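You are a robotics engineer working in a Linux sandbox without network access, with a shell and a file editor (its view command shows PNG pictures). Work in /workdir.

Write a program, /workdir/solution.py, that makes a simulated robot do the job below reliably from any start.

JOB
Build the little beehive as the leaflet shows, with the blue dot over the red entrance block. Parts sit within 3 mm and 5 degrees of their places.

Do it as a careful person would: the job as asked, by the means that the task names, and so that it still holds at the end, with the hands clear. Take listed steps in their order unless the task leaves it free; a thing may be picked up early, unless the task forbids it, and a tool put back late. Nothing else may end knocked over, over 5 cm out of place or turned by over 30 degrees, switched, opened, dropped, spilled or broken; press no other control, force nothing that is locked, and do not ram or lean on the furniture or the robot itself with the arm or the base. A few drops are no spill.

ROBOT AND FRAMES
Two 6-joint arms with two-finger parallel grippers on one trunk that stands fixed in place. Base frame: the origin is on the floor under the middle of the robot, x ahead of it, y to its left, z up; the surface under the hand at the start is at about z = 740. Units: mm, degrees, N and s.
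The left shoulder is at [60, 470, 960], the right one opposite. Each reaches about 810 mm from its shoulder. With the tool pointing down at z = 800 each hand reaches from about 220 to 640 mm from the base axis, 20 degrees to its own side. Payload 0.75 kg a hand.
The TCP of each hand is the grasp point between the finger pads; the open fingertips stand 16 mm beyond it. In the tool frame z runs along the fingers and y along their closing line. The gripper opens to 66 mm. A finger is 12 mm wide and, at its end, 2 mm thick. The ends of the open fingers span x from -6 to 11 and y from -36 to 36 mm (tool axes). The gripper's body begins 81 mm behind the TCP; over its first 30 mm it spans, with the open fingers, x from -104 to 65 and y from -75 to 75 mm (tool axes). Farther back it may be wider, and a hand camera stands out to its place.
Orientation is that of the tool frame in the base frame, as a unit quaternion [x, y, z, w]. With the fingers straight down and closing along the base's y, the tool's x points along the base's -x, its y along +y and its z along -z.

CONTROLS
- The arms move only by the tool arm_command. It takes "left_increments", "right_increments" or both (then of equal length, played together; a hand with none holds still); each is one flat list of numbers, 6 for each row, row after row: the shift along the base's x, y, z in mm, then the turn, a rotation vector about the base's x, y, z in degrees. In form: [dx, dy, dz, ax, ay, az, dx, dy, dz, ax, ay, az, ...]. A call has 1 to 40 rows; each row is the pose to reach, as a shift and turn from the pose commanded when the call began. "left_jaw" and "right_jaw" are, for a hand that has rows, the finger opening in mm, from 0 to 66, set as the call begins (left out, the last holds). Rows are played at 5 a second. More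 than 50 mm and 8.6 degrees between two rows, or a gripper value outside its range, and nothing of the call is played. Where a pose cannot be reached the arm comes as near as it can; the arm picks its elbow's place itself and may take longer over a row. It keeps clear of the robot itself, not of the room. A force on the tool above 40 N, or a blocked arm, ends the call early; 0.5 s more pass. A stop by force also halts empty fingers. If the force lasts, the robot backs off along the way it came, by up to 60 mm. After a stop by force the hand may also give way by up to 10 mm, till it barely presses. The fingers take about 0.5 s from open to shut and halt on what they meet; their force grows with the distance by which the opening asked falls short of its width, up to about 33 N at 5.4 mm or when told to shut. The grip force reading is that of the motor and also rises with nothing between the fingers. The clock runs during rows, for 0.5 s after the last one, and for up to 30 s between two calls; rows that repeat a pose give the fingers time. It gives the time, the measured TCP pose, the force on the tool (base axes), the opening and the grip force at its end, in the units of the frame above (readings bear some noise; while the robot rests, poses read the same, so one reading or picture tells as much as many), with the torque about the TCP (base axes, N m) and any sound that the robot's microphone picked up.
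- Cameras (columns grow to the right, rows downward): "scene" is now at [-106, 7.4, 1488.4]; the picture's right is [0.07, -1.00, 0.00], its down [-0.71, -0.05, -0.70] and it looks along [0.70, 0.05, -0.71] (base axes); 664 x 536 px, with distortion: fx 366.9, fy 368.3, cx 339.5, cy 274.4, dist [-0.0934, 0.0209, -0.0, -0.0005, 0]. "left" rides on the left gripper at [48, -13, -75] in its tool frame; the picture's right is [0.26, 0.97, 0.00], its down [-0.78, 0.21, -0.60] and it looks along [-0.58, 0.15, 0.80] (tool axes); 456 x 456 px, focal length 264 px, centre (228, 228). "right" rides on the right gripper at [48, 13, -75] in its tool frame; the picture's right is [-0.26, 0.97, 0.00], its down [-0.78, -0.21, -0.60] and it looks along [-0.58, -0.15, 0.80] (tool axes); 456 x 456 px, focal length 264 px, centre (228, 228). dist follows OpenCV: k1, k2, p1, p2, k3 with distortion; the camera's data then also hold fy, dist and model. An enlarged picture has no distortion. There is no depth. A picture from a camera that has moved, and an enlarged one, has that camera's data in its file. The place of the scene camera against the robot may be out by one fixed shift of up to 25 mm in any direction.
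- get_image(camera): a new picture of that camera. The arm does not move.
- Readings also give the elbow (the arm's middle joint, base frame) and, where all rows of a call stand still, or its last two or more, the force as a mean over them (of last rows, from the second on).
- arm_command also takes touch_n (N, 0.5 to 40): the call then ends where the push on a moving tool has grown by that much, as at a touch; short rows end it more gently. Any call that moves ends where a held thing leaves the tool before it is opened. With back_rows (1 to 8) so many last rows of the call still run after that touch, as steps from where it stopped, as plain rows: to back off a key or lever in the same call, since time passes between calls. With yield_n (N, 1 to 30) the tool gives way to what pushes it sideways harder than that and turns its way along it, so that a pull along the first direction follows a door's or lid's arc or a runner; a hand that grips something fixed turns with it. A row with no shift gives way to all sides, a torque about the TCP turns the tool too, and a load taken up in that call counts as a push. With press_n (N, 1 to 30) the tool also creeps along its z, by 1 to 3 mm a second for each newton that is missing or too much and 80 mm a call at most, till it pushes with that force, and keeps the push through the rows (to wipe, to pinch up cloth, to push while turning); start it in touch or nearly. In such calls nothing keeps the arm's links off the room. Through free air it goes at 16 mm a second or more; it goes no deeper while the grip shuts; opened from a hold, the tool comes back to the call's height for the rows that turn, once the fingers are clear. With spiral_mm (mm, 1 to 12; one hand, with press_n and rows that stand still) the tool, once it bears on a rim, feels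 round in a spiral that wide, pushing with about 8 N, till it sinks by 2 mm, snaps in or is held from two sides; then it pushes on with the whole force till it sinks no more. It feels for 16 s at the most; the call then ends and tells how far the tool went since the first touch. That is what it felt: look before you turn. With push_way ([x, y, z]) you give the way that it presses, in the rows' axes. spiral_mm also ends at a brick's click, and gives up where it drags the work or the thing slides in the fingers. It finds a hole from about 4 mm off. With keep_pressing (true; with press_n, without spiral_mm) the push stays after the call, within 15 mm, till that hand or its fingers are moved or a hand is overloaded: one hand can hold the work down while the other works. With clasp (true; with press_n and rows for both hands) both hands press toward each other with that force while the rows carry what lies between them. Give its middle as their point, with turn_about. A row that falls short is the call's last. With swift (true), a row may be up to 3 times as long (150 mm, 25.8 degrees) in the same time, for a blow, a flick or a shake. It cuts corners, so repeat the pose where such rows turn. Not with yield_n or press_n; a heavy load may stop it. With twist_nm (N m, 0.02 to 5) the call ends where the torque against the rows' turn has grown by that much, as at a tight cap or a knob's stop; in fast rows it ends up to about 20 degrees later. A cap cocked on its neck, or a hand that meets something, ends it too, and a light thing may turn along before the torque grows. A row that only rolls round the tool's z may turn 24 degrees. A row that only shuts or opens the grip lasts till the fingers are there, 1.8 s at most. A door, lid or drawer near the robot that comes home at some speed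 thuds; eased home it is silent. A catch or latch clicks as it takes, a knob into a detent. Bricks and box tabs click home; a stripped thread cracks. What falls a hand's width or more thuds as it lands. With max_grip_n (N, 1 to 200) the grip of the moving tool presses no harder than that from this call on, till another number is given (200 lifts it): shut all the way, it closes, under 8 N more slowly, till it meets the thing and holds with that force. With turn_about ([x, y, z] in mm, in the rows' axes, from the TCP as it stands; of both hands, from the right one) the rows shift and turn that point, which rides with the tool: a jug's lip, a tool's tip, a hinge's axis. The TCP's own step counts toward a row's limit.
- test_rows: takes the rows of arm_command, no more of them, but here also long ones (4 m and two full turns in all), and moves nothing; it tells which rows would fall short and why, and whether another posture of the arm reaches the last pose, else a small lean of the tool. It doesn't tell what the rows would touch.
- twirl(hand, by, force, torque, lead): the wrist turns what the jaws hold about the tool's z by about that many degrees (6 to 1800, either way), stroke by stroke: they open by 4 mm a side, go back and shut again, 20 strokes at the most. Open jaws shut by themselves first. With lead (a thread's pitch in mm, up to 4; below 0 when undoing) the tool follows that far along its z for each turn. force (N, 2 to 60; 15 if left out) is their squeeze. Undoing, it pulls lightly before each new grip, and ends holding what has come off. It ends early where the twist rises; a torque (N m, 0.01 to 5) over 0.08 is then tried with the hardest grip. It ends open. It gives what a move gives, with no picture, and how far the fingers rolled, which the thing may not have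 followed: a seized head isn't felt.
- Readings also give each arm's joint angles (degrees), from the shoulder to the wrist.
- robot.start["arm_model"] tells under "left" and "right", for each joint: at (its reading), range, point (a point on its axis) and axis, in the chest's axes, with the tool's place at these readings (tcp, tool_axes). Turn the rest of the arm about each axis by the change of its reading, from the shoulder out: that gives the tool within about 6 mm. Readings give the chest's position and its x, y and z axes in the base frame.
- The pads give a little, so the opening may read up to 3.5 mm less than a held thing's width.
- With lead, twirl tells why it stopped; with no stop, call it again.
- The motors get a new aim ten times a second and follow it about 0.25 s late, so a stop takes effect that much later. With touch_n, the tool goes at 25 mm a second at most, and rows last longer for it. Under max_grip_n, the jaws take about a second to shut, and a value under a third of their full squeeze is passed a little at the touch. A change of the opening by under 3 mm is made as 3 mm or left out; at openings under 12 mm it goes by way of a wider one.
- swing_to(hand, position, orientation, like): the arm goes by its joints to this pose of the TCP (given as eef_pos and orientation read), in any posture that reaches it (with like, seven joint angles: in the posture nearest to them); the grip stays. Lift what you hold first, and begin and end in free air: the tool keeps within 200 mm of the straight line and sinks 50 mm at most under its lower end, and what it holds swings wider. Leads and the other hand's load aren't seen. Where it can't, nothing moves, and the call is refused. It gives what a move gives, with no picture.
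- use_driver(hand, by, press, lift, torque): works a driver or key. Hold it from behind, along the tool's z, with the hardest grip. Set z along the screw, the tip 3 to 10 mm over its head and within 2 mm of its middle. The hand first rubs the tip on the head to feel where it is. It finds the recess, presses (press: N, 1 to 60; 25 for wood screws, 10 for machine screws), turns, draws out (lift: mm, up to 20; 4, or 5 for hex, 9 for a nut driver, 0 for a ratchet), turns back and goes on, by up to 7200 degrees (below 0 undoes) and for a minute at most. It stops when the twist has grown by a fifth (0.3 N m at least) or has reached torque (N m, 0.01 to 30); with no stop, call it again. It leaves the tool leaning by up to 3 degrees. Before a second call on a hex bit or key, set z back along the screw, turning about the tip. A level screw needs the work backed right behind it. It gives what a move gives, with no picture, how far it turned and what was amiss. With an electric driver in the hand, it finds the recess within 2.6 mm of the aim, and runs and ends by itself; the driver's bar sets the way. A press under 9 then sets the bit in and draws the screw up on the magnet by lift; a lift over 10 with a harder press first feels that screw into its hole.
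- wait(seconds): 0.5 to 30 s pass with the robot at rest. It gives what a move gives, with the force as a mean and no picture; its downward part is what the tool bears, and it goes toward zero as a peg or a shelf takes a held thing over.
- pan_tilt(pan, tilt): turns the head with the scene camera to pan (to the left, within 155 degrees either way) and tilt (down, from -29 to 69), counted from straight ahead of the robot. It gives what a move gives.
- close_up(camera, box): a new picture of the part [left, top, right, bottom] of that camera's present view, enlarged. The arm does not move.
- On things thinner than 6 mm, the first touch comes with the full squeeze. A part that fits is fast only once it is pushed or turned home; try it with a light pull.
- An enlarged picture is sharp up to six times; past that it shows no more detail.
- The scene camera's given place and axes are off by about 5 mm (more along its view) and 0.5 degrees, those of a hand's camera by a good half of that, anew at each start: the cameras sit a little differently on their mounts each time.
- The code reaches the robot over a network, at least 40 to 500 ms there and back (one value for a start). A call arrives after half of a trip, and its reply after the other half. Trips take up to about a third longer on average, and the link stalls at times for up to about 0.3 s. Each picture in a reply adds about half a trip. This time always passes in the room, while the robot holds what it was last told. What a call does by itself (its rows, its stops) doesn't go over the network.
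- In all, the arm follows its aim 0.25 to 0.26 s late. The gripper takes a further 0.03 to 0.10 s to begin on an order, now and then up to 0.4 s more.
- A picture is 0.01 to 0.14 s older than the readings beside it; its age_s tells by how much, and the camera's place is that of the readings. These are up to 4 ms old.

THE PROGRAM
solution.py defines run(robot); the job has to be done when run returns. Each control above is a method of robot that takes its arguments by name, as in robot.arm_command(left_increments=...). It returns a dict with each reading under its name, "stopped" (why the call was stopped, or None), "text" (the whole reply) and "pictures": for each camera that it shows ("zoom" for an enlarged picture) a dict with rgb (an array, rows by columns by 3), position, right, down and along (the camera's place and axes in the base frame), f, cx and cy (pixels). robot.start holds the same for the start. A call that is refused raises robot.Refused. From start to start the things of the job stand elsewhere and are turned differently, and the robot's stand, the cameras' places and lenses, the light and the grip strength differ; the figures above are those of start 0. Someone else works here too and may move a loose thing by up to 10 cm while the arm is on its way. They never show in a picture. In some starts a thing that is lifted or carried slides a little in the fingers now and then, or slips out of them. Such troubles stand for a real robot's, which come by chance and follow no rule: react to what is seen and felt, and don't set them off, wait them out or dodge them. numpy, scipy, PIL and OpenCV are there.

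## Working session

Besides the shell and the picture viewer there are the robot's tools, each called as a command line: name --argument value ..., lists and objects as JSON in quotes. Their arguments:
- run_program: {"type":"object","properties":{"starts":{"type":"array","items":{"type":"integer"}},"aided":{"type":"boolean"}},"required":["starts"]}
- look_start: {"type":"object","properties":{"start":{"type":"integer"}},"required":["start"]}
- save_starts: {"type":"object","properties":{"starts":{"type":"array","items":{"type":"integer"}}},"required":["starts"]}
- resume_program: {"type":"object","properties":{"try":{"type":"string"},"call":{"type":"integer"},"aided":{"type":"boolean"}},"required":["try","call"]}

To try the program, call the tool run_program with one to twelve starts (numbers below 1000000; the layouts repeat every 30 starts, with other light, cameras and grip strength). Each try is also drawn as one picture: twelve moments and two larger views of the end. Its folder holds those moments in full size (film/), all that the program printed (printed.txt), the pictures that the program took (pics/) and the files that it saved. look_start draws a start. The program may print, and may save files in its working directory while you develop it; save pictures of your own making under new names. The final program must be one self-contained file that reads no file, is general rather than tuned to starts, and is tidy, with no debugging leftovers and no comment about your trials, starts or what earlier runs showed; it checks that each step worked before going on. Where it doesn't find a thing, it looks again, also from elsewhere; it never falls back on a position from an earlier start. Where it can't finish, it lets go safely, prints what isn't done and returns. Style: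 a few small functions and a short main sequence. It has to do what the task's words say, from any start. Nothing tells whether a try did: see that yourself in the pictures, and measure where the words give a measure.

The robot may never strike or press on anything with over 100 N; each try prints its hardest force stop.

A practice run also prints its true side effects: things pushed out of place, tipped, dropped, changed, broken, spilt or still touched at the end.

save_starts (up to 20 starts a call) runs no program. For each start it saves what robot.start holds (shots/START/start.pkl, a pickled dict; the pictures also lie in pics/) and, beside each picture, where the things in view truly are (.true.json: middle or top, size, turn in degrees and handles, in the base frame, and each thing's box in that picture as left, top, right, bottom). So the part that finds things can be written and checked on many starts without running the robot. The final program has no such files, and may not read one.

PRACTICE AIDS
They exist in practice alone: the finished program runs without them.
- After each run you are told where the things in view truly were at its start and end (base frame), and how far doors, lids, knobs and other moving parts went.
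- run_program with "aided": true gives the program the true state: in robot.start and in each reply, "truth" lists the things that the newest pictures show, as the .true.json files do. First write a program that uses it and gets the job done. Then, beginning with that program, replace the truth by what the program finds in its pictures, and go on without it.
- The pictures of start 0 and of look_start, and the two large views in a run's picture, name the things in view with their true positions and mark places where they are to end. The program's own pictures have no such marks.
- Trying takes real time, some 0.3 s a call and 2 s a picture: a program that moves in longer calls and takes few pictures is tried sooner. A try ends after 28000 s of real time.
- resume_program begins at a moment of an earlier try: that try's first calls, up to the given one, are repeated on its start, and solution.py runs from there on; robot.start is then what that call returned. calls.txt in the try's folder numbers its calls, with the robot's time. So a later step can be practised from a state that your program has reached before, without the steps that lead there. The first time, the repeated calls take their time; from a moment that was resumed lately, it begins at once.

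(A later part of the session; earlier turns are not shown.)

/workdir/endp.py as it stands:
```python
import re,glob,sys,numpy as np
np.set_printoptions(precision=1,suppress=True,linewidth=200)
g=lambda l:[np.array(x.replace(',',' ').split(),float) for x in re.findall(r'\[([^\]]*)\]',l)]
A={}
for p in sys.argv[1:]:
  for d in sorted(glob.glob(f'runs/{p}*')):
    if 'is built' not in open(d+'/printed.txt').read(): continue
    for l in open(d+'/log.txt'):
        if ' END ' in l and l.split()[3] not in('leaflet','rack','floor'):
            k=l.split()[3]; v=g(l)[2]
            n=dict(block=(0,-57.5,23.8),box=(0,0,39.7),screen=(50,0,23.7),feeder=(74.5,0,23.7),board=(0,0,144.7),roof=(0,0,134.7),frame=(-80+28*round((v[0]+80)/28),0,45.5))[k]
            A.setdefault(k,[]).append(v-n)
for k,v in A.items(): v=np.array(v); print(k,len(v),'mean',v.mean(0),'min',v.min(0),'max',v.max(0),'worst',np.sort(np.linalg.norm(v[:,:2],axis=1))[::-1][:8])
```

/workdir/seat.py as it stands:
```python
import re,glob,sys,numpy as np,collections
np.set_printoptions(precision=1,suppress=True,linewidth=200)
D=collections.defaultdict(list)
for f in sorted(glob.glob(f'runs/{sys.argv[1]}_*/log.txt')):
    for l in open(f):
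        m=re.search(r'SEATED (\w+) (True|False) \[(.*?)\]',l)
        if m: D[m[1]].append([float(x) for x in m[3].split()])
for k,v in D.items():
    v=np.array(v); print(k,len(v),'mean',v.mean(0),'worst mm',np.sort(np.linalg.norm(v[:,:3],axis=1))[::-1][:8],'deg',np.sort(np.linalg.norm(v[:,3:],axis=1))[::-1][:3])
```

```bash
cd /workdir && cat src/g_plan.py
```

```text
# ---------------------------------------------------------------- planning

Hold = namedtuple('Hold', 'point heading width tilt cost')
HOLDS = {
    'block': [*[Hold((x, 0, 13), 0, 15, 50, abs(x) / 40) for x in (0, -21, 21)], Hold((0, 0, 11.5), 90, 60, 50, 2)],
    'box': [Hold((4, y, 95), 0, 7.2, 40, 0) for y in (-61.4, 61.4)],
    'screen': [Hold((0, y, z), 90, 5, 70, abs(y) / 30) for y, z in ((0, 112), (-45, 112), (45, 112), (-49, 92), (49, 92))],
    'feeder': [Hold((0, 0, 104), 0, 4, 20, 0), *[Hold((x, 0, 106), 0, 4, 30, 0.5) for x in (-6, 6)],
               *[Hold((x, 0, 108.5), 0, 4, 35, 1.5) for x in (-6, 6)], Hold((0, 0, 102), 90, 36, 50, 0.5),
               *[Hold((0, y, z), 90, 36, 80, 1) for y in (-34, 34) for z in (70, 100)]],
    'frame': [Hold((0, 0, 97), 90, 8, 20, 0), Hold((0, 0, 98.5), 90, 8, 50, 0.2), Hold((0, 0, 100), 90, 8, 50, 1.5),
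              *[Hold((0, y, 83), 90, 20, 70, 1) for y in (-47, 47)]],
    'board': [Hold((0, 0, 19), heading, 24, 50, 0) for heading in range(0, 180, 15)],
    'roof': [Hold((0, 0, 67), 0, 18, 40, 0)],
}
ACROSS_X, ACROSS_Y, ACROSS_Z = rz(90), rz(0), rx(90)
MAKESHIFT_HOLDS = {
    'block': [((21, 0, 7.7), ACROSS_Y, 15), ((21, 0, 7.7), ACROSS_Z, 15.5)],
    'screen': [(point, ACROSS_X, 5) for point in ((0, 0, 14), (0, 36, 14), (0, 45, 60), (0, 45, 111))],
    'feeder': [*[((0, 33, z), ACROSS_X, 36) for z in (18, 57)], *[((x, 46.5, 106), ACROSS_Y, 3) for x in (-6, 6)]],
    'frame': [*[((0, y, z), ACROSS_X, 12) for y, z in ((0, 6), (41, 9), (41, 45))], ((0, 45, 82), ACROSS_X, 20),
              ((0, 0, 94), ACROSS_Y, 25.6), *[((x, y, 83.1), ACROSS_Z, 8.2) for x, y in ((-6.5, 27), (6.5, 27), (0, 52))]],
    'board': [((x, y, 7.3), ACROSS_Z, 4.6) for x, y in ((0, 50), (92, 0), (92, 50), (92, -50))],
}
STANDS_ALONE = ('block', 'feeder', 'board', 'roof', 'box')
FITS_LOOSELY = ('feeder', 'frame')
RACK_SLOTS = {'frame': [move(x, 0, 12) for x in range(-100, 61, 40)], 'screen': [move(100, 0, 12)]}
PAD = move(3.5, 0, 10)
BACK = move(z=-50)
PLAYS = {18: 0, 12: 0.1, 8: 0.4, 6: 0.8, 4: 1.6, 2: 2.8, 1: 4}
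LEAST_PLAY = 6
HAND_GAP = 20
Grasp = namedtuple('Grasp', 'local width cost')
Visit = namedtuple('Visit', 'cost reach grasp jaw seat')
Plan = namedtuple('Plan', 'cost take passes leave')
cost_of = attrgetter('cost')


@cache
def grasps(name):
    """Tool poses on a part, in its frame. Leaning a little, with the camera on top, shows the most."""
    found = [Grasp(tool(hold.point, hold.heading + turn, tilt) @ inv(PAD), hold.width, hold.cost + ((tilt - 10) / 40) ** 2)
             for hold, turn in product(HOLDS[name], (0, 180)) for tilt in range(-hold.tilt, hold.tilt + 1, 10)]
    found += [Grasp(rz(side) @ move(*point) @ across @ tool((0, 0, 0), turn, tilt) @ inv(PAD) @ move(z=-2.5), width, 7)
              for point, across, width in MAKESHIFT_HOLDS.get(name, ())
              for side, turn, tilt in product((0, 180), (0, 180), range(0, 360, 18))]
    return [g for g in found if room(fingers_at(g.local, g.width + 6) + [(SHAPES['palm'], g.local)],
                                     [(SHAPES[name], np.eye(4))], 2) > 0.8]


def lift_for(world, part, T):
    """How far a part has to rise from pose T to be clear of all that stands close by."""
    near = [other for other in world.others(part) if other[0].materials[0] != ROBOT and other[0] is not SHAPES['leaflet']
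            and room([(part.shape, T)], [other], 15) < 15]
    top = max([apply(U, shape.corners)[:, 2].max() for shape, U in near], default=TABLE_Z)
    return top - TABLE_Z - headroom([(part.shape, T)]) + 22


def hover(arm, part, T, grip, height):
    """The tool pose that holds a part this high over pose T. A loosely fitting part leans toward an arm that is short."""
    T = move(z=height) @ T
    way = arm.base.pose[:3, 3] - apply(T @ grip, (0, 0, -200))
    lean = np.clip((norm(way) - 580) / 4.5, 0, 13 * (height / 150) ** 2 * (part.name in FITS_LOOSELY))
    return pose(T[:3, 3], lean * unit(np.cross((0, 0, 1), way))) @ move(*-T[:3, 3]) @ T @ grip


class Seat(namedtuple('Seat', 'on local gates')):
    """A part's place on another body (or on the table), and the heights over it at which the part could catch."""

    def pose(self, height=0):
        return move(z=height) @ (self.on.pose if self.on else np.eye(4)) @ self.local

    def height(self, part):
        return (inv(self.pose()) @ part.pose)[2, 3]

    def miss(self, part):
        return apply(inv(self.pose()), part.middle) - part.shape.middle

    def aim(self, arm, height, offset=(0, 0)):
        return hover(arm, arm.load, self.pose() @ move(*offset), inv(arm.load.local), height)


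def stations(arm, part, T, grip, lift):
    """Tool poses with the part at T, drawn back from it, and with the part lifted."""
    return [T @ grip, T @ grip @ BACK, *[hover(arm, part, T, grip, share * lift) for share in (0.6, 1)]]


def visit(reach, grasp, part, seat, lift, obstacles):
    """What it takes to fetch or leave a part at a seat with this grasp; None where that cannot be done."""
    poses = stations(reach.arm, part, seat.pose(), grasp.local, lift)
    cost, poses = reach.strain(*poses), [*poses, between(*poses[:2], 0.4)]
    if cost == np.inf:
        return None
    limbs = [solid for U in poses for solid in reach.limbs(reach.angles(U)) + fingers_at(U, grasp.width + LEAST_PLAY)[2:]]
    cramp = 1 - leeway(limbs, obstacles, 12) / 12
    for play in PLAYS if cramp < 0.75 else ():
        fingers = [solid for U in poses for solid in fingers_at(U, grasp.width + play)]
        if grasp.width + play <= WIDE and leeway(fingers, obstacles, 2) >= 0.5 + play / 12:
            jaw = max(grasp.width + max(play, LEAST_PLAY), 12)
            return Visit(cost + grasp.cost / 2 + 6 * cramp ** 2 + PLAYS[play], reach, grasp, jaw, seat)


def visits(rig, part, seats, choices):
    """The possible visits to these seats with these choices of (reach, grasp), the best first."""
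    obstacles, lifts = rig.around(part), [lift_for(rig.world, part, seat.pose()) for seat in seats if choices]
    found = [visit(*choice, part, seat, lift, obstacles) for seat, lift in zip(seats, lifts) for choice in choices]
    return sorted(filter(None, found), key=cost_of)


def joined(takes, endings):
    """Plans that begin with one of these visits and go on like one of these plans, the best first."""
    plans = [plan._replace(cost=take.cost + plan.cost, take=take) for take, plan in product(takes, endings)
             if take.reach is plan.take.reach and take.grasp is plan.take.grasp]
    return sorted(plans, key=cost_of)


def direct(leaves):
    """Endings in which the hand that has the part also leaves it."""
    return [Plan(leave.cost, leave, (), leave) for leave in leaves]


def hands_clear(a, b):
    """Whether two hands have room beside each other in these visits to one part."""
    fingers = [fingers_at(v.grasp.local, v.grasp.width + max(PLAYS)) for v in (a, b)]
    palms = [[(SHAPES['palm'], v.grasp.local)] for v in (a, b)]
    return (room(palms[0], palms[1] + fingers[1], HAND_GAP) >= HAND_GAP
            and room(palms[1], fingers[0], HAND_GAP) >= HAND_GAP and room(*fingers, 12) >= 12)


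def meetings(rig, part):
    """Poses of a part at which two hands might meet, and their costs: best upright, low, over the table and in plain view."""
    turns = np.array([rx(lean) @ rz(yaw) for lean, yaw in product((-20, 0, 20), range(0, 360, 20))] + list(random_turns(400)))
    tilts, areas = np.arccos(turns[:, 2, 2].clip(-1, 1)), unit(1 / (part.shape.high - part.shape.low))
    poses, costs = [], []
    for x, y, z in product((290, 340, 390, 440), (-70, 0, 70), (940, 1000)):
        near_edge = sum(not within(rig.world.table, circle(radius, 8) + np.array([x, y])).all() for radius in (65, 130))
        shown = np.abs(unit(rig.scene.body.pose[:3, 3] - (x, y, z)) @ turns[:, :3, :3]) @ areas
        poses.append(move(x, y, z) @ turns @ move(*-part.shape.middle))
        costs.append(np.maximum(2, 3.5 - 3 * shown) + tilts / 2 + abs(y) / 700 + (z - 1000) / 300 + 0.5 * near_edge)
    return np.vstack(poses), np.hstack(costs)


def passed(rig, part, givers, endings):
    """Plans in which the part is passed in the air to the other hand, which goes on like one of these endings."""
    obstacles, (poses, prices), strains = rig.around(part), meetings(rig, part), {}
    for giver in givers if part.name in MAKESHIFT_HOLDS else ():
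        for ending in islice((e for e in endings if e.take.reach is not giver.reach and hands_clear(giver, e.take)), 2):
            pair = giver, ending.take
            for v in pair:
                if id(v) not in strains:
                    strains[id(v)] = v.reach.strain(poses @ v.grasp.local, poses @ v.grasp.local @ BACK)
            costs = prices + sum(strains[id(v)] for v in pair)
            for k in costs.argsort()[:min(20, np.isfinite(costs).sum())]:
                limbs = [v.reach.limbs(v.reach.angles(poses[k] @ v.grasp.local @ U)) for U in (np.eye(4), BACK) for v in pair]
                if leeway(sum(limbs, [(part.shape, poses[k])]), obstacles, 30) >= 30 and room(*limbs[:2]) >= HAND_GAP:
                    yield Plan(ending.cost + costs[k], giver, ((poses[k], ending.take), *ending.passes), ending.leave)
                    break


def free_seats(rig, part, groups, count=1000):
    """The part's empty slots in the rack, else free spots of the table within reach of some visit of each group."""
    obstacles, points = rig.around(part), np.insert(AREA[rig.ground > 0], 2, TABLE_Z + 14, axis=1)
    for seat in [Seat(rig.things['rack'], T, [18]) for T in RACK_SLOTS.get(part.name, ())]:
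        if all(norm(seat.miss(frame)) > 25 for frame in (part, *rig.frames)):
            yield seat
    for group in groups:
        points = points[np.any([norm((points - r.base[:3, 3])[:, :2], axis=1) < 700 for r in {v.reach for v in group}], 0)]
    for shape, T in obstacles:
        points = points[shape.clearance(apply(inv(T), points)) > part.shape.high[:2].min() + 12]
    for x, y, _ in RNG.permutation(np.repeat(points, 8, axis=0))[:count * (part.name in STANDS_ALONE)]:
        T = move(x, y, TABLE_Z) @ rz(RNG.uniform(0, 360))
        if within(rig.ground, apply(T, 0.7 * part.shape.corners)).all() and room([(part.shape, T)], obstacles, 12) >= 12:
            yield Seat(None, T, [0])


def visits_like(rig, part, seat, some):
    """Visits to a seat with the three grasps among these visits that suit it best."""
    costs = np.array([v.cost + v.reach.strain(seat.pose() @ v.grasp.local) for v in some])
    return visits(rig, part, [seat], [(some[k].reach, some[k].grasp) for k in costs.argsort()[:3] if costs[k] < np.inf])


def stopovers(rig, part, takes, endings):
    """Plans that first set the part down where it can be taken as one of the endings needs it."""
    onward = [plan.take._replace(cost=plan.cost) for plan in endings]
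    for seat in free_seats(rig, part, (takes, onward)) if endings else ():
        for rest in joined(visits_like(rig, part, seat, onward), endings)[:1]:
            for plan in joined(takes, direct(visits_like(rig, part, seat, takes)))[:1]:
                yield plan._replace(cost=plan.cost + rest.cost + 3)


def takes_of(rig, part):
    """All ways to get the part into a hand, and all choices of (reach, grasp). After setbacks, chance has a say."""
    reaches, holder = {arm: Reach(arm) for arm in rig.arms}, rig.holder(part)
    choices = [(reach, grasp._replace(cost=grasp.cost + RNG.uniform(0, 2 * rig.setbacks)))
               for reach, grasp in product(reaches.values(), grasps(part.name))]
    if not holder:
        return visits(rig, part, [Seat(None, part.pose, [])], choices), choices
    held = reaches[holder], Grasp(inv(part.local), holder.opening + 1, 0)
    return [Visit(0, *held, None, None)], choices + [held]


def ever_longer_plans(rig, part, takes, choices, endings):
    grips = [Visit(grasp.cost / 2, reach, grasp, None, None) for reach, grasp in choices if RNG.random() < 200 / len(choices)]
    yield joined(takes, endings)
    while takes and endings:
        yield joined(takes, islice(passed(rig, part, takes, endings), 12))
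        yield islice(stopovers(rig, part, takes, endings), 25)
        endings = joined(grips, passed(rig, part, grips, endings))


def choose_plan(rig, part, seats):
    """The best way to bring a part to one of these seats, or else a step nearer to that; None if there is none."""
    (takes, choices), plans = takes_of(rig, part), []
    endings = direct(visits(rig, part, seats, choices))
    for good_enough, more in zip((4, 6, 9, 11, 20, 30), ever_longer_plans(rig, part, takes, choices, endings)):
        plans += more
        if any(plan.cost - takes[0].cost <= good_enough for plan in plans):
            break
    return min(plans, key=cost_of, default=None)


def clearing_plan(rig, part, seats):
    """Another part that stands in the way of this one, and a plan that sets it aside."""
    wanted = [(part.shape, T) for T in (part.pose, seats[0].pose())]
    for other in (rig.things[name] for name in STANDS_ALONE):
        there, gap = other.local, room([(other.shape, other.pose)], wanted, 200)
        if other is not part and other.parent is None and gap < 200:
            other.local = NOWHERE
            helps, other.local = choose_plan(rig, part, seats), there
            takes, plans = takes_of(rig, other)[0] if helps else [], []
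            for seat in free_seats(rig, other, [takes]) if takes else ():
                if room([(other.shape, seat.pose())], wanted, 300) > gap + 60:
                    plans += joined(takes, direct(visits_like(rig, other, seat, takes)))
            if plans:
                return other, min(plans, key=lambda plan: plan.cost + apart(there, plan.leave.seat.pose(), 200, 90))
    raise Trouble(f'no hand can bring the {part.name} to its place')


def spaced(reach, corners):
    """Joint angles along a chain of postures, as far apart as the rows of a call may be."""
    fine = np.vstack([np.linspace(a, b, 16) for a, b in zip(corners, corners[1:])])
    poses = [reach.pose(angles) for angles in fine]
    way = np.cumsum([0] + [apart(A, B, 32, 5.5) + 1e-6 for A, B in zip(poses, poses[1:])])
    return list(np.transpose([np.interp(eased(way[-1]) * way[-1], way, column) for column in fine.T]))


def exits(reach, angles, is_free):
    """A posture, and some higher ones to which the way from it is free. A stretched arm draws in as it rises."""
    yield angles
    T = reach.pose(angles)
    inward = np.interp(angles[2], (30, 70), (0.5, 0)) * unit((reach.base - T)[:2, 3])
    for height in (10, 40, 80, 120, 170):
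        higher = [reach.angles(move(*RNG.normal(height * inward, size), height) @ T) for size in np.linspace(0, 50, 20)]
        postures = np.clip(angles + (higher - angles + 180) % 360 - 180, *LIMITS.T)
        yield from islice((posture for posture in postures if is_free([angles, posture])), 2)


def detours(reach, start, goal, is_free):
    """Chains of postures from start to goal, the plainest first."""
    def length(corners):
        return norm(np.diff([(*reach.pose(angles)[:3, 3], *angles) for angles in corners], axis=0), axis=1).sum()

    def bent(up, over, size):
        return [start, up, np.clip(RNG.normal(up + RNG.random(6) * (over - up), size), *LIMITS.T), over, goal]

    yield [start, goal]
    pairs = list(product(exits(reach, start, is_free), exits(reach, goal, is_free)))
    ways = [[start, *pair, goal] for pair in pairs] + [bent(*pair, size) for pair in pairs for size in (2, 4, 8, 12, 20, 30)]
    yield from sorted(ways, key=lambda corners: length(corners) + 50 * len(corners))


def free_way(arm, goal, obstacles):
    """A path through free air to these joint angles. Near its ends it may be as close to things as they are."""
    def clearance(angles):
        return leeway(reach.solids(angles), obstacles, margin + 3)

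    def is_free(corners):
        return all(clearance(angles) >= min(margin, *[least + 0.4 * norm(angles - end) for end, least in ends])
                   for angles in RNG.permutation(spaced(reach, corners)))

    reach = Reach(arm)
    for margin in (22, 12, 7):
        ends = [(angles, clearance(angles) - 3) for angles in (arm.angles, goal)]
        for corners in filter(is_free, detours(reach, arm.angles, goal, is_free)):
            return spaced(reach, corners)
    raise Trouble(f'the {arm.name} arm finds no free way')


def travel(arm, goal):
    arm.play(free_way(arm, goal, arm.world.others(arm.links[0])))


def viewpoint(rig, arm, points, obstacles, keep_off=()):
    """Joint angles from which this arm's camera sees the points best, from another side than the scene camera."""
    reach, centre, options = Reach(arm), np.mean(points, axis=0), []
    scene_way = unit(centre - rig.scene.body.pose[:3, 3])
    for heading, tilt, distance, roll in product(range(0, 360, 20), (30, 45, 60, 75), (250, 330, 420, 520), (-50, 0, 50)):
        T = tool(centre, heading, tilt - 15) @ rz(roll) @ move(z=-distance) @ ry(15) @ move(-48, 0, 75)
        way = unit(centre - apply(T, (48, 0, -75)))
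        options.append((reach.strain(T) + distance / 500 - norm(np.cross(way, scene_way))
                        + norm(reach.angles(T) - arm.angles) / 600, T))
    best = (np.inf, arm.rest)
    for cost, T in sorted(options, key=lambda option: option[0]):
        if cost < best[0]:
            solids, eye = reach.solids(reach.angles(T)), apply(T, (48, 0, -75))
            if leeway(solids, [*obstacles, *keep_off], 50) >= 50:
                hidden = cast(obstacles, eye, unit(points - eye))[0] < norm(points - eye, axis=1) - 3
                best = min(best, (cost + 3 * hidden.mean(), reach.angles(T)), key=lambda option: option[0])
    return best[1]
```

```bash
cd /workdir && cat src/h_skill.py
```

```text
# ---------------------------------------------------------------- looking

ON_TABLE = np.array([1, 1, 0.05, 0.02, 0.02, 0.5])
IN_SLOT = np.array([0.5, 1.5, 0.2, 0.2, 1.5, 0.4])
IN_HAND = np.array([1, 0.15, 1, 0.5, 1.2, 0.4])
LOOKOUTS = [((400, 360, 1040), 60, 30), ((330, 140, 1030), 10, 40), ((390, 200, 1040), -110, 30),
            ((330, 120, 1020), 180, 20), ((500, 150, 1050), -80, 25), ((540, 400, 1050), -60, 25)]
SEEN, WELL_SEEN, CLEARLY_SEEN = 0.37, 0.5, 0.6


class Rig:
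    """The robot, and the things of the job."""

    def __init__(self, robot):
        self.world = world = World()
        stand = world.add('stand', spread=(12, 12, 0, 0, 0, 0.4))
        self.arms = [Arm(robot, world, name, stand) for name in ('left', 'right')]
        world.add('trunk', parent=self.arms[0].base)
        for arm in self.arms[::-1]:
            arm.swing_to_rest()
        robot.pan_tilt(pan=5, tilt=52)
        picture = robot.get_image(camera='scene')['pictures']['scene']
        turn = Rotation.from_matrix(np.transpose([picture[k] for k in ('right', 'down', 'along')])).as_rotvec(degrees=True)
        self.scene = Camera(robot, 'scene', world.add('eye', pose(picture['position'], turn), None, (11, 11, 13, 0.5, 0.5, 0.5)))
        self.things = {name: world.add(name, NOWHERE, None, np.zeros(6))
                       for name in ('roof', 'feeder', 'leaflet', 'box', 'rack', 'floor', 'board', 'block')}
        self.things['screen'] = world.add('screen', RACK_SLOTS['screen'][0] @ ry(3), self.things['rack'], IN_SLOT)
        self.frames = [world.add('frame', T, self.things['rack'], IN_SLOT) for T in RACK_SLOTS['frame']]
        self.ground, self.setbacks, self.troubles = None, 0, (Trouble, robot.Refused)

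    def other(self, arm):
        return self.arms[arm is self.arms[0]]

    def holder(self, part):
        return next((arm for arm in self.arms if arm.load is part), None)

    def around(self, *parts):
        """Shape and pose of everything but the arms and these parts."""
        return self.world.others(*parts, *[arm.links[0] for arm in self.arms])

    def loose(self):
        return [body for body in (*self.things.values(), *self.frames) if body.parent is None]

    def stand_of(self, part):
        return next(body for body in self.loose() if part.rides_on(body))


def outline_of(*bodies):
    return np.vstack([apply(body.pose, body.shape.points) for body in bodies])


def views_of(points, cameras, margin=25):
    return [view for view in (camera.view(points, margin) for camera in cameras) if view]


def track(world, views, body, spread, frame=None):
    """Fit a body that should be near its believed place, and farther off if it is not. Gives its support."""
    start, results = world.state(), []
    for factor, doubt in ((1, 0), (3, 0.02), (8, 0.05)):
        world.restore(start)
        world.loosen(body, factor * spread, frame)
        results.append((fit(world, views, world.riders(body)) - doubt, world.state()))
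        if results[-1][0] > CLEARLY_SEEN:
            break
    borne, state = max(results, key=lambda result: result[0])
    world.restore(state if borne > SEEN else start)
    return borne


def go_to_lookout(arm, lookout):
    (x, y, z), heading, tilt = lookout
    travel(arm, Reach(arm).angles(tool((x, y * arm.side, z), heading * arm.side, tilt)))


def retire(arm):
    if np.abs(arm.angles - arm.rest).max() > 5:
        travel(arm, arm.rest)


def open_wide(arm):
    if arm.opening < WIDE - 5:
        arm.grip(WIDE)


def vantages(rig, body):
    """The scene camera with the arms out of its way, then the cameras of the free hands from place to place."""
    for arm in rig.arms:
        if arm.load is not body:
            retire(arm)
    yield rig.scene
    for arm in rig.arms:
        for lookout in () if arm.load else LOOKOUTS[3:] + LOOKOUTS[:3]:
            go_to_lookout(arm, lookout)
            open_wide(arm)
            yield arm.camera
        retire(arm)


def dot_is_wrong(world, view, box):
    """Whether the view shows the blue dot on the box's back, or none on its front."""
    spots, eye = apply(box.pose, [(0, -66, 45), (0, 66, 45)]), view.camera.pose[:3, 3]
    pixels = view.project(spots)[0]
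    seen = view.shows(pixels) & (cast(world.others(), eye, unit(spots - eye))[0] > norm(spots - eye, axis=1))
    red, _, blue = lookup(view.smooth, pixels).T
    return (seen & ((blue > 1.4 * red) != (True, False))).any()


def spot(rig, camera, view, body):
    """Look for a body all over one view, and make sure of it in an enlarged one."""
    world, yaws = rig.world, range(-130, -49, 10) if body.name == 'leaflet' else range(0, 360, 12)
    if locate(world, view, body, [rz(yaw) for yaw in yaws]) > 0.15:
        views, turns = views_of(outline_of(*world.riders(body)), [camera]), [0, 180] if body.name == 'floor' else [0]
        if body.name == 'box' and any(dot_is_wrong(world, near, body) for near in views):
            turns = [180]
        if best_fit(world, views, body, [body.pose @ rz(turn) for turn in turns], 6 * ON_TABLE) > SEEN:
            return True
    world.put(body, NOWHERE)
    return False


def find_standing(rig, body):
    return any(spot(rig, camera, camera.view(), body) for camera in vantages(rig, body))


def make_sure_of(rig, part, hunch):
    """Look with all cameras at where a fallen part seems to lie. Tells whether it is seen to rest there."""
    for arm in rig.arms:
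        if not arm.load:
            travel(arm, viewpoint(rig, arm, outline_of(part), rig.world.others(arm.links[0])))
            open_wide(arm)
    world, start = rig.world, rig.world.state()
    views = views_of(outline_of(part), [rig.scene, *[arm.camera for arm in rig.arms]], 70)
    borne, solids = locate_fallen(world, views, part, 45, [hunch, part.pose]), solids_of([part])
    if borne < WELL_SEEN or abs(leeway(solids, world.others(part), 30)) > 3.5:
        world.restore(start)
        world.put(part, solids[0][1], part.parent)
        return False
    if not part.parent and room(solids, solids_of(world.riders(rig.things['floor']))) < 3:
        world.put(part, part.pose, rig.things['floor'])
    return True


def find_fallen(rig, part):
    """Look for a part that may lie any way up, first near its believed place."""
    world, hunch = rig.world, part.pose
    for camera in vantages(rig, part):
        for spread in (90, 0, 200) if camera is rig.scene else (150,):
            world.put(part, hunch, part.parent)
            views = views_of(outline_of(part), [camera], 2 * spread)
            if not spread or (views and locate_fallen(world, views, part, spread, [hunch]) > SEEN):
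                if make_sure_of(rig, part, hunch) or make_sure_of(rig, part, hunch):
                    return True
    return False


def find(rig, body):
    searches = [find_standing] * (body.name not in RACK_SLOTS and not rig.holder(body))
    searches.insert(not (body.fell or rig.setbacks), find_fallen)
    hunch, parent = body.pose, rig.holder(body) and body.parent
    for search in searches if body.name in HOLDS and hunch[2, 3] > 0 else [find_standing] * 2:
        rig.world.put(body, hunch, parent)
        if search(rig, body):
            body.lost = False
            return
    rig.world.put(body, hunch, parent)
    raise Missing(f'the {body.name} is nowhere to be seen')


def best_of(count, world, attempt):
    """Make a fit several times over, and keep the one with the most support."""
    start, results = world.state(), []
    for _ in range(count):
        results.append((attempt(), world.state()))
        world.restore(start)
    world.restore(max([(SEEN, start), *results], key=lambda result: result[0])[1])


def calibrate(rig, arm):
    """Learn where the hand camera sits from the fingers, and the arm's errors from the things on the table."""
    def fit_things():
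        borne = 0
        for k in RNG.permutation(len(views)):
            arm.assume(postures[k])
            borne += fit(rig.world, [views[k]], [b for b in (*rig.things.values(), *rig.frames) if b.name != 'leaflet'])
        arm.assume(postures[-1])
        return borne / len(views)

    postures, views = [], []
    for lookout in LOOKOUTS[:4]:
        go_to_lookout(arm, lookout)
        postures.append(arm.angles)
        views.append(arm.camera.view())
    best_of(3, rig.world, lambda: fit(rig.world, views, arm.fingers[:2]))
    best_of(3, rig.world, fit_things)
    retire(arm)


def survey(rig):
    view = rig.scene.view()
    rig.world.table = table_top(view, colour_labels(view))
    missing = [body for body in rig.loose() if not spot(rig, rig.scene, view, body)]
    for arm in rig.arms:
        calibrate(rig, arm)
    for body in missing:
        find(rig, body)
    rig.ground = safe_ground(rig.world.table, rig.loose())


def review(rig):
    """Find anew whatever was lost or no longer stands where it did."""
    view = rig.scene.view()
    for body in rig.loose():
        edges = edges_of(rig.world, [view], rig.world.riders(body))
        body.lost |= sum(map(len, edges)) > body.shape.radius / 2 and support(edges) < 0.25
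    for body in sorted(rig.world.solids, key=attrgetter('fell')):
        if body.lost:
            find(rig, body)


def follow(world, views, body, spread, frame=None):
    if track(world, views, body, spread, frame) < SEEN:
        body.lost = True
        raise Trouble(f'the {body.name} is not where it was')


def watch_load(arm, views, factor):
    """See how the part lies in the fingers."""
    follow(arm.world, views, arm.load, factor * IN_HAND, arm.hand.pose @ PAD)


def watch_part(rig, part, cameras):
    """See where a part is, whether it stands on the table, sits in something or is held."""
    views = views_of(outline_of(part), cameras)
    if rig.holder(part):
        return watch_load(rig.holder(part), views, 1.5)
    follow(rig.world, views, rig.stand_of(part), ON_TABLE)
    if part.parent or part.fell:
        follow(rig.world, views, part, IN_SLOT, part.pose)


# ---------------------------------------------------------------- handling

FEELERS = np.array([(0, 0), (0, 0), (1, 1), (-1, -1), (0, 0), (1, -1), (-1, 1), (0, 0), (2, 2), (-2, -2), (2, -2), (-2, 2)]) * 0.8


def make_way(arm, solids, gap=60):
    if room(Reach(arm).solids(arm.angles), solids, gap) < gap:
        retire(arm)


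def advance(rig, arm, T):
    """Travel to a tool pose with the right of way over the other arm, unless that has a load."""
    other, reach = rig.other(arm), Reach(arm)
    parked = Reach(other).solids(other.angles if other.load else other.rest)
    path = free_way(arm, reach.angles(T), rig.around() + parked)
    if not other.load:
        make_way(other, [solid for angles in path for solid in reach.solids(angles)], 30)
    arm.play(path)


def swept(visit, part, T, lift):
    """What the arm and the part take up on a visit to pose T."""
    reach, grip = visit.reach, visit.grasp.local
    return [solid for U in stations(reach.arm, part, T, grip, lift)
            for solid in (*reach.limbs(reach.angles(U)), *fingers_at(U, WIDE), (part.shape, U @ inv(grip)))]


def close_on(rig, arm, part, grasp, jaw):
    """Bring the open hand to the part, steered by the cameras, and take hold of it."""
    cameras, expected = [arm.camera, rig.scene], part.pose
    advance(rig, arm, part.pose @ grasp.local @ BACK)
    arm.grip(jaw)
    for back, tolerance in ((22, 2.5), (0, 1.1)):
        watch_part(rig, part, cameras)
        if apart(expected, part.pose, 15, 10) > 1:
            raise Trouble(f'the {part.name} has moved')
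        arm.settle(part.pose @ grasp.local @ move(z=-back), tolerance)
    arm.grip(0)
    if not grasp.width - 4 < arm.opening < grasp.width + 3:
        raise Trouble(f'the {arm.name} hand missed the {part.name}')
    arm.load, arm.held_width = part, arm.opening
    rig.world.put(part, part.pose, arm.hand)
    rig.world.loosen(part, (0.7, 1, 0.7, 2, 1, 1.5), arm.hand.pose @ PAD)


def let_go(arm, jaw):
    arm.load = None
    arm.grip(min(jaw, WIDE))
    arm.line(arm.hand.pose @ BACK)


def lift_out(arm):
    """Raise the load till it is clear of all that stands close by."""
    part, T, lift = arm.load, arm.load.pose, lift_for(arm.world, arm.load, arm.load.pose)
    for height in np.arange(lift, 3, -45)[::-1]:
        arm.line(hover(arm, part, T, inv(part.local), height), 7, free=height == lift)
    arm.settle(hover(arm, part, T, inv(part.local), max(lift, 0)), 5)


def pick(rig, part, visit):
    arm = visit.reach.arm
    make_way(rig.other(arm), swept(visit, part, part.pose, lift_for(rig.world, part, part.pose)))
    close_on(rig, arm, part, visit.grasp, visit.jaw)
    lift_out(arm)


def hand_over(rig, part, meeting, visit):
    giver, taker = rig.holder(part), visit.reach.arm
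    advance(rig, giver, meeting @ inv(part.local))
    watch_part(rig, part, [giver.camera, rig.scene])
    close_on(rig, taker, part, visit.grasp, min(visit.grasp.width + max(PLAYS), WIDE))
    let_go(giver, giver.opening + 14)


def look_at_seat(rig, arm, seat, factor):
    """See with all three cameras how the held part stands to its seat."""
    lower = apply(seat.pose(max(0, seat.height(arm.load) - 50)), arm.load.shape.points)
    views = views_of(np.vstack([outline_of(arm.load), lower]), [arm.camera, rig.other(arm).camera, rig.scene])
    if seat.on:
        follow(rig.world, views, rig.stand_of(seat.on), 0.5 * ON_TABLE)
    watch_load(arm, views, factor)


def sink(arm, seat, offset):
    """Lower the part in short steps, aiming deeper where it rubs, till it catches or is home. Tells whether it is home."""
    lag, height = 0, seat.height(arm.load)
    while True:
        gate = max(g for g in (*seat.gates, -np.inf) if g < height + 1.5)
        goal = max(gate - 5 if height < gate + 8 else max(gate + 4, height - 16), -1.5)
        arm.line(move(z=-lag) @ seat.aim(arm, goal, offset), 3.5, free=False)
        height = seat.height(arm.load)
        lag = max(0, lag + height - goal)
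        if (goal < 0 and height < 2) or lag > (3 if abs(height - gate) < 2 else 12):
            return height < 2


def centre(arm, seat):
    """Where the part has come down beside the middle of its seat, raise it a little and set it down again."""
    offset = np.zeros(2)
    for tolerance in (1.2, 1.3, 1.5, 1.7):
        if norm(seat.miss(arm.load)[:2]) > tolerance:
            arm.line(seat.aim(arm, 4, offset), 3.5, free=False)
            offset -= 0.5 * seat.miss(arm.load)[:2]
            arm.line(seat.aim(arm, -1.5, offset), 2.5, free=False)
            offset -= 0.3 * seat.miss(arm.load)[:2]


def insert(rig, arm, seat):
    """Lower the part into its seat. Where it catches, raise it a little, look again and feel round."""
    part, height = arm.load, seat.gates[0] + 6
    look_at_seat(rig, arm, seat, 2)
    arm.settle(seat.aim(arm, max(height, seat.height(part))), 2)
    for count, offset in enumerate(FEELERS):
        arm.line(seat.aim(arm, height), 5, free=count == 0)
        if not offset.any():
            look_at_seat(rig, arm, seat, 1)
        if height > seat.gates[0] + 2:
            arm.settle(seat.aim(arm, height - 1.5, offset))
        if sink(arm, seat, offset):
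            return centre(arm, seat)
        height = seat.height(part) + 6
    raise Trouble(f'the {part.name} does not go into its place')


def place(rig, part, visit):
    arm, seat, lift = visit.reach.arm, visit.seat, lift_for(rig.world, part, visit.seat.pose())
    watcher, solids = rig.other(arm), swept(visit, part, seat.pose(), lift)
    points = apply(seat.pose(seat.gates[0] + 7), part.shape.points)
    post = viewpoint(rig, watcher, points, rig.around() + [solid for solid in solids if solid[0] is not part.shape], solids)
    advance(rig, arm, seat.aim(arm, lift))
    travel(watcher, post)
    open_wide(watcher)
    insert(rig, arm, seat)
    rig.world.put(part, part.pose, seat.on)
    rig.world.loosen(part, (1.5, 1.5, 1.5, 1, 1, 1))
    let_go(arm, visit.jaw)
    watch_part(rig, part, [arm.camera, watcher.camera, rig.scene])


def fallen(rig, part):
    """Where the part would come to rest if it fell straight down."""
    T, obstacles = part.pose, rig.around(part)
    while leeway([(part.shape, move(z=-3) @ T)], obstacles, 0) > -2:
        T = move(z=-3) @ T
    return T


def lower_loads(rig):
    """Leave what the hands hold on whatever lies under it."""
    for arm, part in [(arm, arm.load) for arm in rig.arms if arm.load]:
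        arm.line(fallen(rig, part) @ inv(part.local), 5, free=False)
        rig.world.put(part, part.pose)
        let_go(arm, arm.opening + 14)


def withdraw(rig, arm):
    """Take the hand out of whatever it was doing, with its load if it still has one."""
    if arm.load:
        return lift_out(arm)
    if room(fingers_at(arm.hand.pose, arm.opening), rig.world.others(arm.links[0]), 40) < 40:
        let_go(arm, max(arm.opening + LEAST_PLAY, 14))
    retire(arm)


def recover(rig):
    for arm in rig.arms:
        arm.read(arm.robot.wait(seconds=0.5))
        if arm.load and not arm.holds():
            rig.world.put(arm.load, fallen(rig, arm.load))
            arm.load.lost = arm.load.fell = True
            arm.load = None
    for arm in sorted(rig.arms, key=lambda arm: arm.load is not None):
        withdraw(rig, arm)
```

```bash
cd /workdir && cat src/i_main.py; cat build.sh; python seat.py 020 | tail -70; python tru.py 020; python endp.py 020
```

```text
# ---------------------------------------------------------------- the job

class Step:
    """One of some like parts is to sit on another body; all but the box may face either way."""

    def __init__(self, parts, on, local, gates):
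        self.parts, self.fitted, self.tries = parts, None, 0
        self.seats = [Seat(on, local @ rz(turn), gates) for turn in ([0] if parts[0].name == 'box' else [0, 180])]

    def misfit(self, part):
        middle = move(*part.shape.middle)
        return min(apart(seat.pose() @ middle, part.pose @ middle, 3, 4.6) for seat in self.seats)

    def is_done(self):
        limit = 1.5 if self.fitted else min(0.48 + 0.05 * self.tries, 1)
        self.fitted = next((part for part in self.parts if self.misfit(part) < limit and not part.lost), None)
        return self.fitted is not None


def leaflet_steps(rig):
    things = {name: [body] for name, body in rig.things.items()}
    floor, box = rig.things['floor'], rig.things['box']
    return [Step(things['block'], floor, move(0, -57.5, 23.8), [16]),
            Step(things['box'], floor, move(z=39.7), [12]),
            Step(things['screen'], box, move(50, 0, -16), [108, 83]),
            Step(things['feeder'], floor, move(74.4, 0, 23.7), [126, 100]),
            *[Step(rig.frames, box, move(x, 0, 5.8), [26, 7]) for x in (-80, 32, -52, 4, -24)],
            Step(things['board'], box, move(z=105), [5]),
            Step(things['roof'], box, move(z=95), [20])]


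def handiest(rig, parts, seats):
    """Of some like parts the one to take next, and the plan for it."""
    options = []
    strays = sorted((part for part in parts if part.parent is not rig.things['rack']), key=lambda part: not rig.holder(part))
    for part in strays[:1] or parts:
        if all(plan.cost > 5.5 for _, plan in options):
            options += [(part, plan) for plan in [choose_plan(rig, part, seats)] if plan]
    return min(options, key=lambda option: option[1].cost) if options else clearing_plan(rig, part, seats)


def carry(rig, part, plan):
    if not rig.holder(part):
        pick(rig, part, plan.take)
    for meeting, visit in plan.passes:
        hand_over(rig, part, meeting, visit)
    place(rig, part, plan.leave)


def free_hands(rig, but=()):
    """Set down what the hands hold, unless it is one of these parts."""
    for arm in rig.arms:
        if arm.load and arm.load not in but:
            carry(rig, *handiest(rig, [arm.load], list(islice(free_seats(rig, arm.load, []), 10))))


def build(rig, steps):
    """Work on the first step that is not done, till none is left or one has been tried too often."""
    step, shaken = steps[0], False
    while step.tries < 9:
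        try:
            if shaken:
                recover(rig)
            review(rig)
            left = [step for step in steps if not step.is_done()]
            if not left:
                return
            step, rig.setbacks = left[0], max(0, left[0].tries - 2)
            parts = [part for part in step.parts if all(part is not other.fitted for other in steps)]
            free_hands(rig, parts)
            carry(rig, *handiest(rig, parts, step.seats))
            shaken = False
        except rig.troubles as trouble:
            print(f'Setback: {trouble}.')
            shaken = True
        step.tries += 1


def run(robot):
    rig = Rig(robot)
    steps = leaflet_steps(rig)
    try:
        survey(rig)
        build(rig, steps)
    except (Missing, *rig.troubles) as trouble:
        print(f'Giving up: {trouble}.')
    for tidy in (recover, free_hands, lower_loads, recover):
        with suppress(*rig.troubles):
            tidy(rig)
    left = [step.parts[0].name for step in steps if not step.is_done()]
    print(f'Not in place: {", ".join(left)}.' if left else 'The hive is built.')
#!/bin/bash
# build.sh [python list of step indices | None | final]
cd /workdir
cat src/?_*.py > solution.py
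if [ "$1" != final ]; then
echo "_ONLY = ${1:-None}" >> solution.py
echo "_TRACED = 'survey calibrate find find_fallen make_sure_of spot choose_plan clearing_plan pick close_on hand_over place look_at_seat insert let_go viewpoint travel recover review'" >> solution.py
cat dev_tail.py dev_extra.py >> solution.py
fi
python -c "import ast;ast.parse(open('solution.py').read())" && wc -l solution.py
block 11 mean [ 0.1 -0.1 -0.3  0.1  0.3  0. ] worst mm [1.  1.  1.  1.  0.9 0.9 0.9 0.9] deg [0.9 0.7 0.7]
box 11 mean [ 0.  -0.  -0.1  0.1  0.   0. ] worst mm [0.8 0.7 0.7 0.7 0.6 0.4 0.4 0.3] deg [0.3 0.2 0.2]
screen 12 mean [ 0.1 -0.5  0.3  0.   0.  -0. ] worst mm [1.4 1.4 1.3 1.1 1.  1.  0.9 0.8] deg [1.3 0.8 0.5]
feeder 10 mean [-0.4  0.5 -0.2  0.1  0.  -0.1] worst mm [2.7 2.  1.8 1.3 1.1 1.1 0.9 0.7] deg [0.4 0.4 0.4]
frame 43 mean [ 0.   0.   0.3 -0.  -0.1 -0. ] worst mm [1.6 1.3 1.3 1.3 1.2 1.2 1.1 1.1] deg [0.5 0.5 0.5]
board 12 mean [-0.  -0.3  0.2  0.1 -0.1  0. ] worst mm [1.1 1.  0.9 0.9 0.6 0.6 0.6 0.6] deg [0.4 0.3 0.3]
roof 11 mean [ 0.1 -0.3 -0.6  0.  -0.1 -0. ] worst mm [1.6 1.5 1.4 1.4 1.2 1.  0.9 0.9] deg [0.5 0.4 0.4]
020_start135 bl:1.9/0 bo:0.0/0 bo:0.4/0 fe:1.4/0 fr0:1.4/0 fr1:1.0/0 fr2:1.6/0 fr3:0.7/0 fr4:0.7/0 ro:1.4/0 sc:0.9/1
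020_start150 bl:0.4/0 bo:1.0/0 bo:1.5/0 fe:1.7/0 fr0:1.1/0 fr1:1.0/0 fr2:1.0/0 fr3:1.3/0 fr4:1.0/0 ro:1.0/0 sc:0.6/0
020_start153 bl:0.8/1 bo:1.0/0 bo:0.9/0 fe:1.0/0 fr0:0.8/0 fr1:0.2/0 fr2:0.5/0 fr3:0.2/0 fr4:0.5/0 ro:1.0/0 sc:1.2/0
020_start80 bl:1.2/0 bo:0.0/0 bo:1.9/0 fe:1.5/0 fr0:0.4/0 fr1:0.1/0 fr2:1.7/0 fr3:0.1/0 fr4:1.1/0 ro:0.0/0 sc:1.6/0
020_start83 bl:0.3/0 bo:1.0/0 bo:0.9/0 fe:1.4/0 fr0:1.0/0 fr1:0.9/1 fr2:1.2/1 fr3:1.0/1 fr4:1.2/1 ro:1.4/0 sc:0.7/0
020_start85 bl:0.4/0 bo:1.0/0 bo:0.5/0 fe:2.1/0 fr0:1.4/0 fr1:0.5/0 fr2:1.4/0 fr3:0.5/0 fr4:0.9/0 ro:2.2/0 sc:1.4/1
block 6 [-0.4 -0.1  0. ] [0.9 0.2 0. ]
board 6 [-0. -0.  0.] [0.6 0.6 0. ]
box 6 [-0.2 -0.2  0. ] [0.7 0.9 0. ]
feeder 6 [0.1 0.7 0. ] [0.9 1.  0. ]
frame0 6 [-0.2  0.3  0. ] [0.7 0.7 0. ]
frame1 6 [0.2 0.3 0. ] [0.5 0.4 0. ]
frame2 6 [0.4 0.  0. ] [0.9 0.8 0. ]
frame3 6 [0.3 0.1 0. ] [0.5 0.5 0. ]
frame4 6 [0.2 0.3 0. ] [0.6 0.6 0. ]
roof 6 [-0.3  0.6  0. ] [0.8 0.9 0. ]
screen 6 [-0.1 -0.2 -0.5] [0.6 0.8 0. ]
roof 6 mean [-0.1  0.  -0.9] min [-0.8 -1.6 -1.4] max [ 0.9  0.6 -0.6] worst [1.8 1.  0.7 0.6 0.4 0.2]
feeder 6 mean [ 0.1  0.6 -0.4] min [-0.6 -0.2 -0.7] max [1.  1.4 0.2] worst [1.7 1.2 0.6 0.5 0.5 0.3]
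box 6 mean [ 0.  -0.1 -0.3] min [-0.2 -0.5 -0.5] max [ 0.4  0.3 -0.1] worst [0.6 0.4 0.4 0.4 0.2 0.1]
board 6 mean [ 0.2 -0.4 -0.1] min [-0.9 -1.3 -0.3] max [0.8 0.5 0.3] worst [1.5 1.3 1.  0.8 0.6 0.4]
block 6 mean [-0.1 -0.3 -0.1] min [-1.  -0.6 -0.5] max [ 0.9 -0.1  0.2] worst [1.1 1.  1.  0.9 0.8 0.6]
screen 6 mean [ 0.3  0.2 -0.1] min [-0.9 -1.  -0.5] max [1.6 0.7 0.4] worst [1.7 1.4 0.9 0.9 0.9 0.7]
frame 30 mean [ 0.1  0.  -0. ] min [-1.5 -1.1 -0.4] max [1.4 1.2 0.2] worst [1.6 1.5 1.4 1.4 1.4 1.3 1.3 1.2]
```

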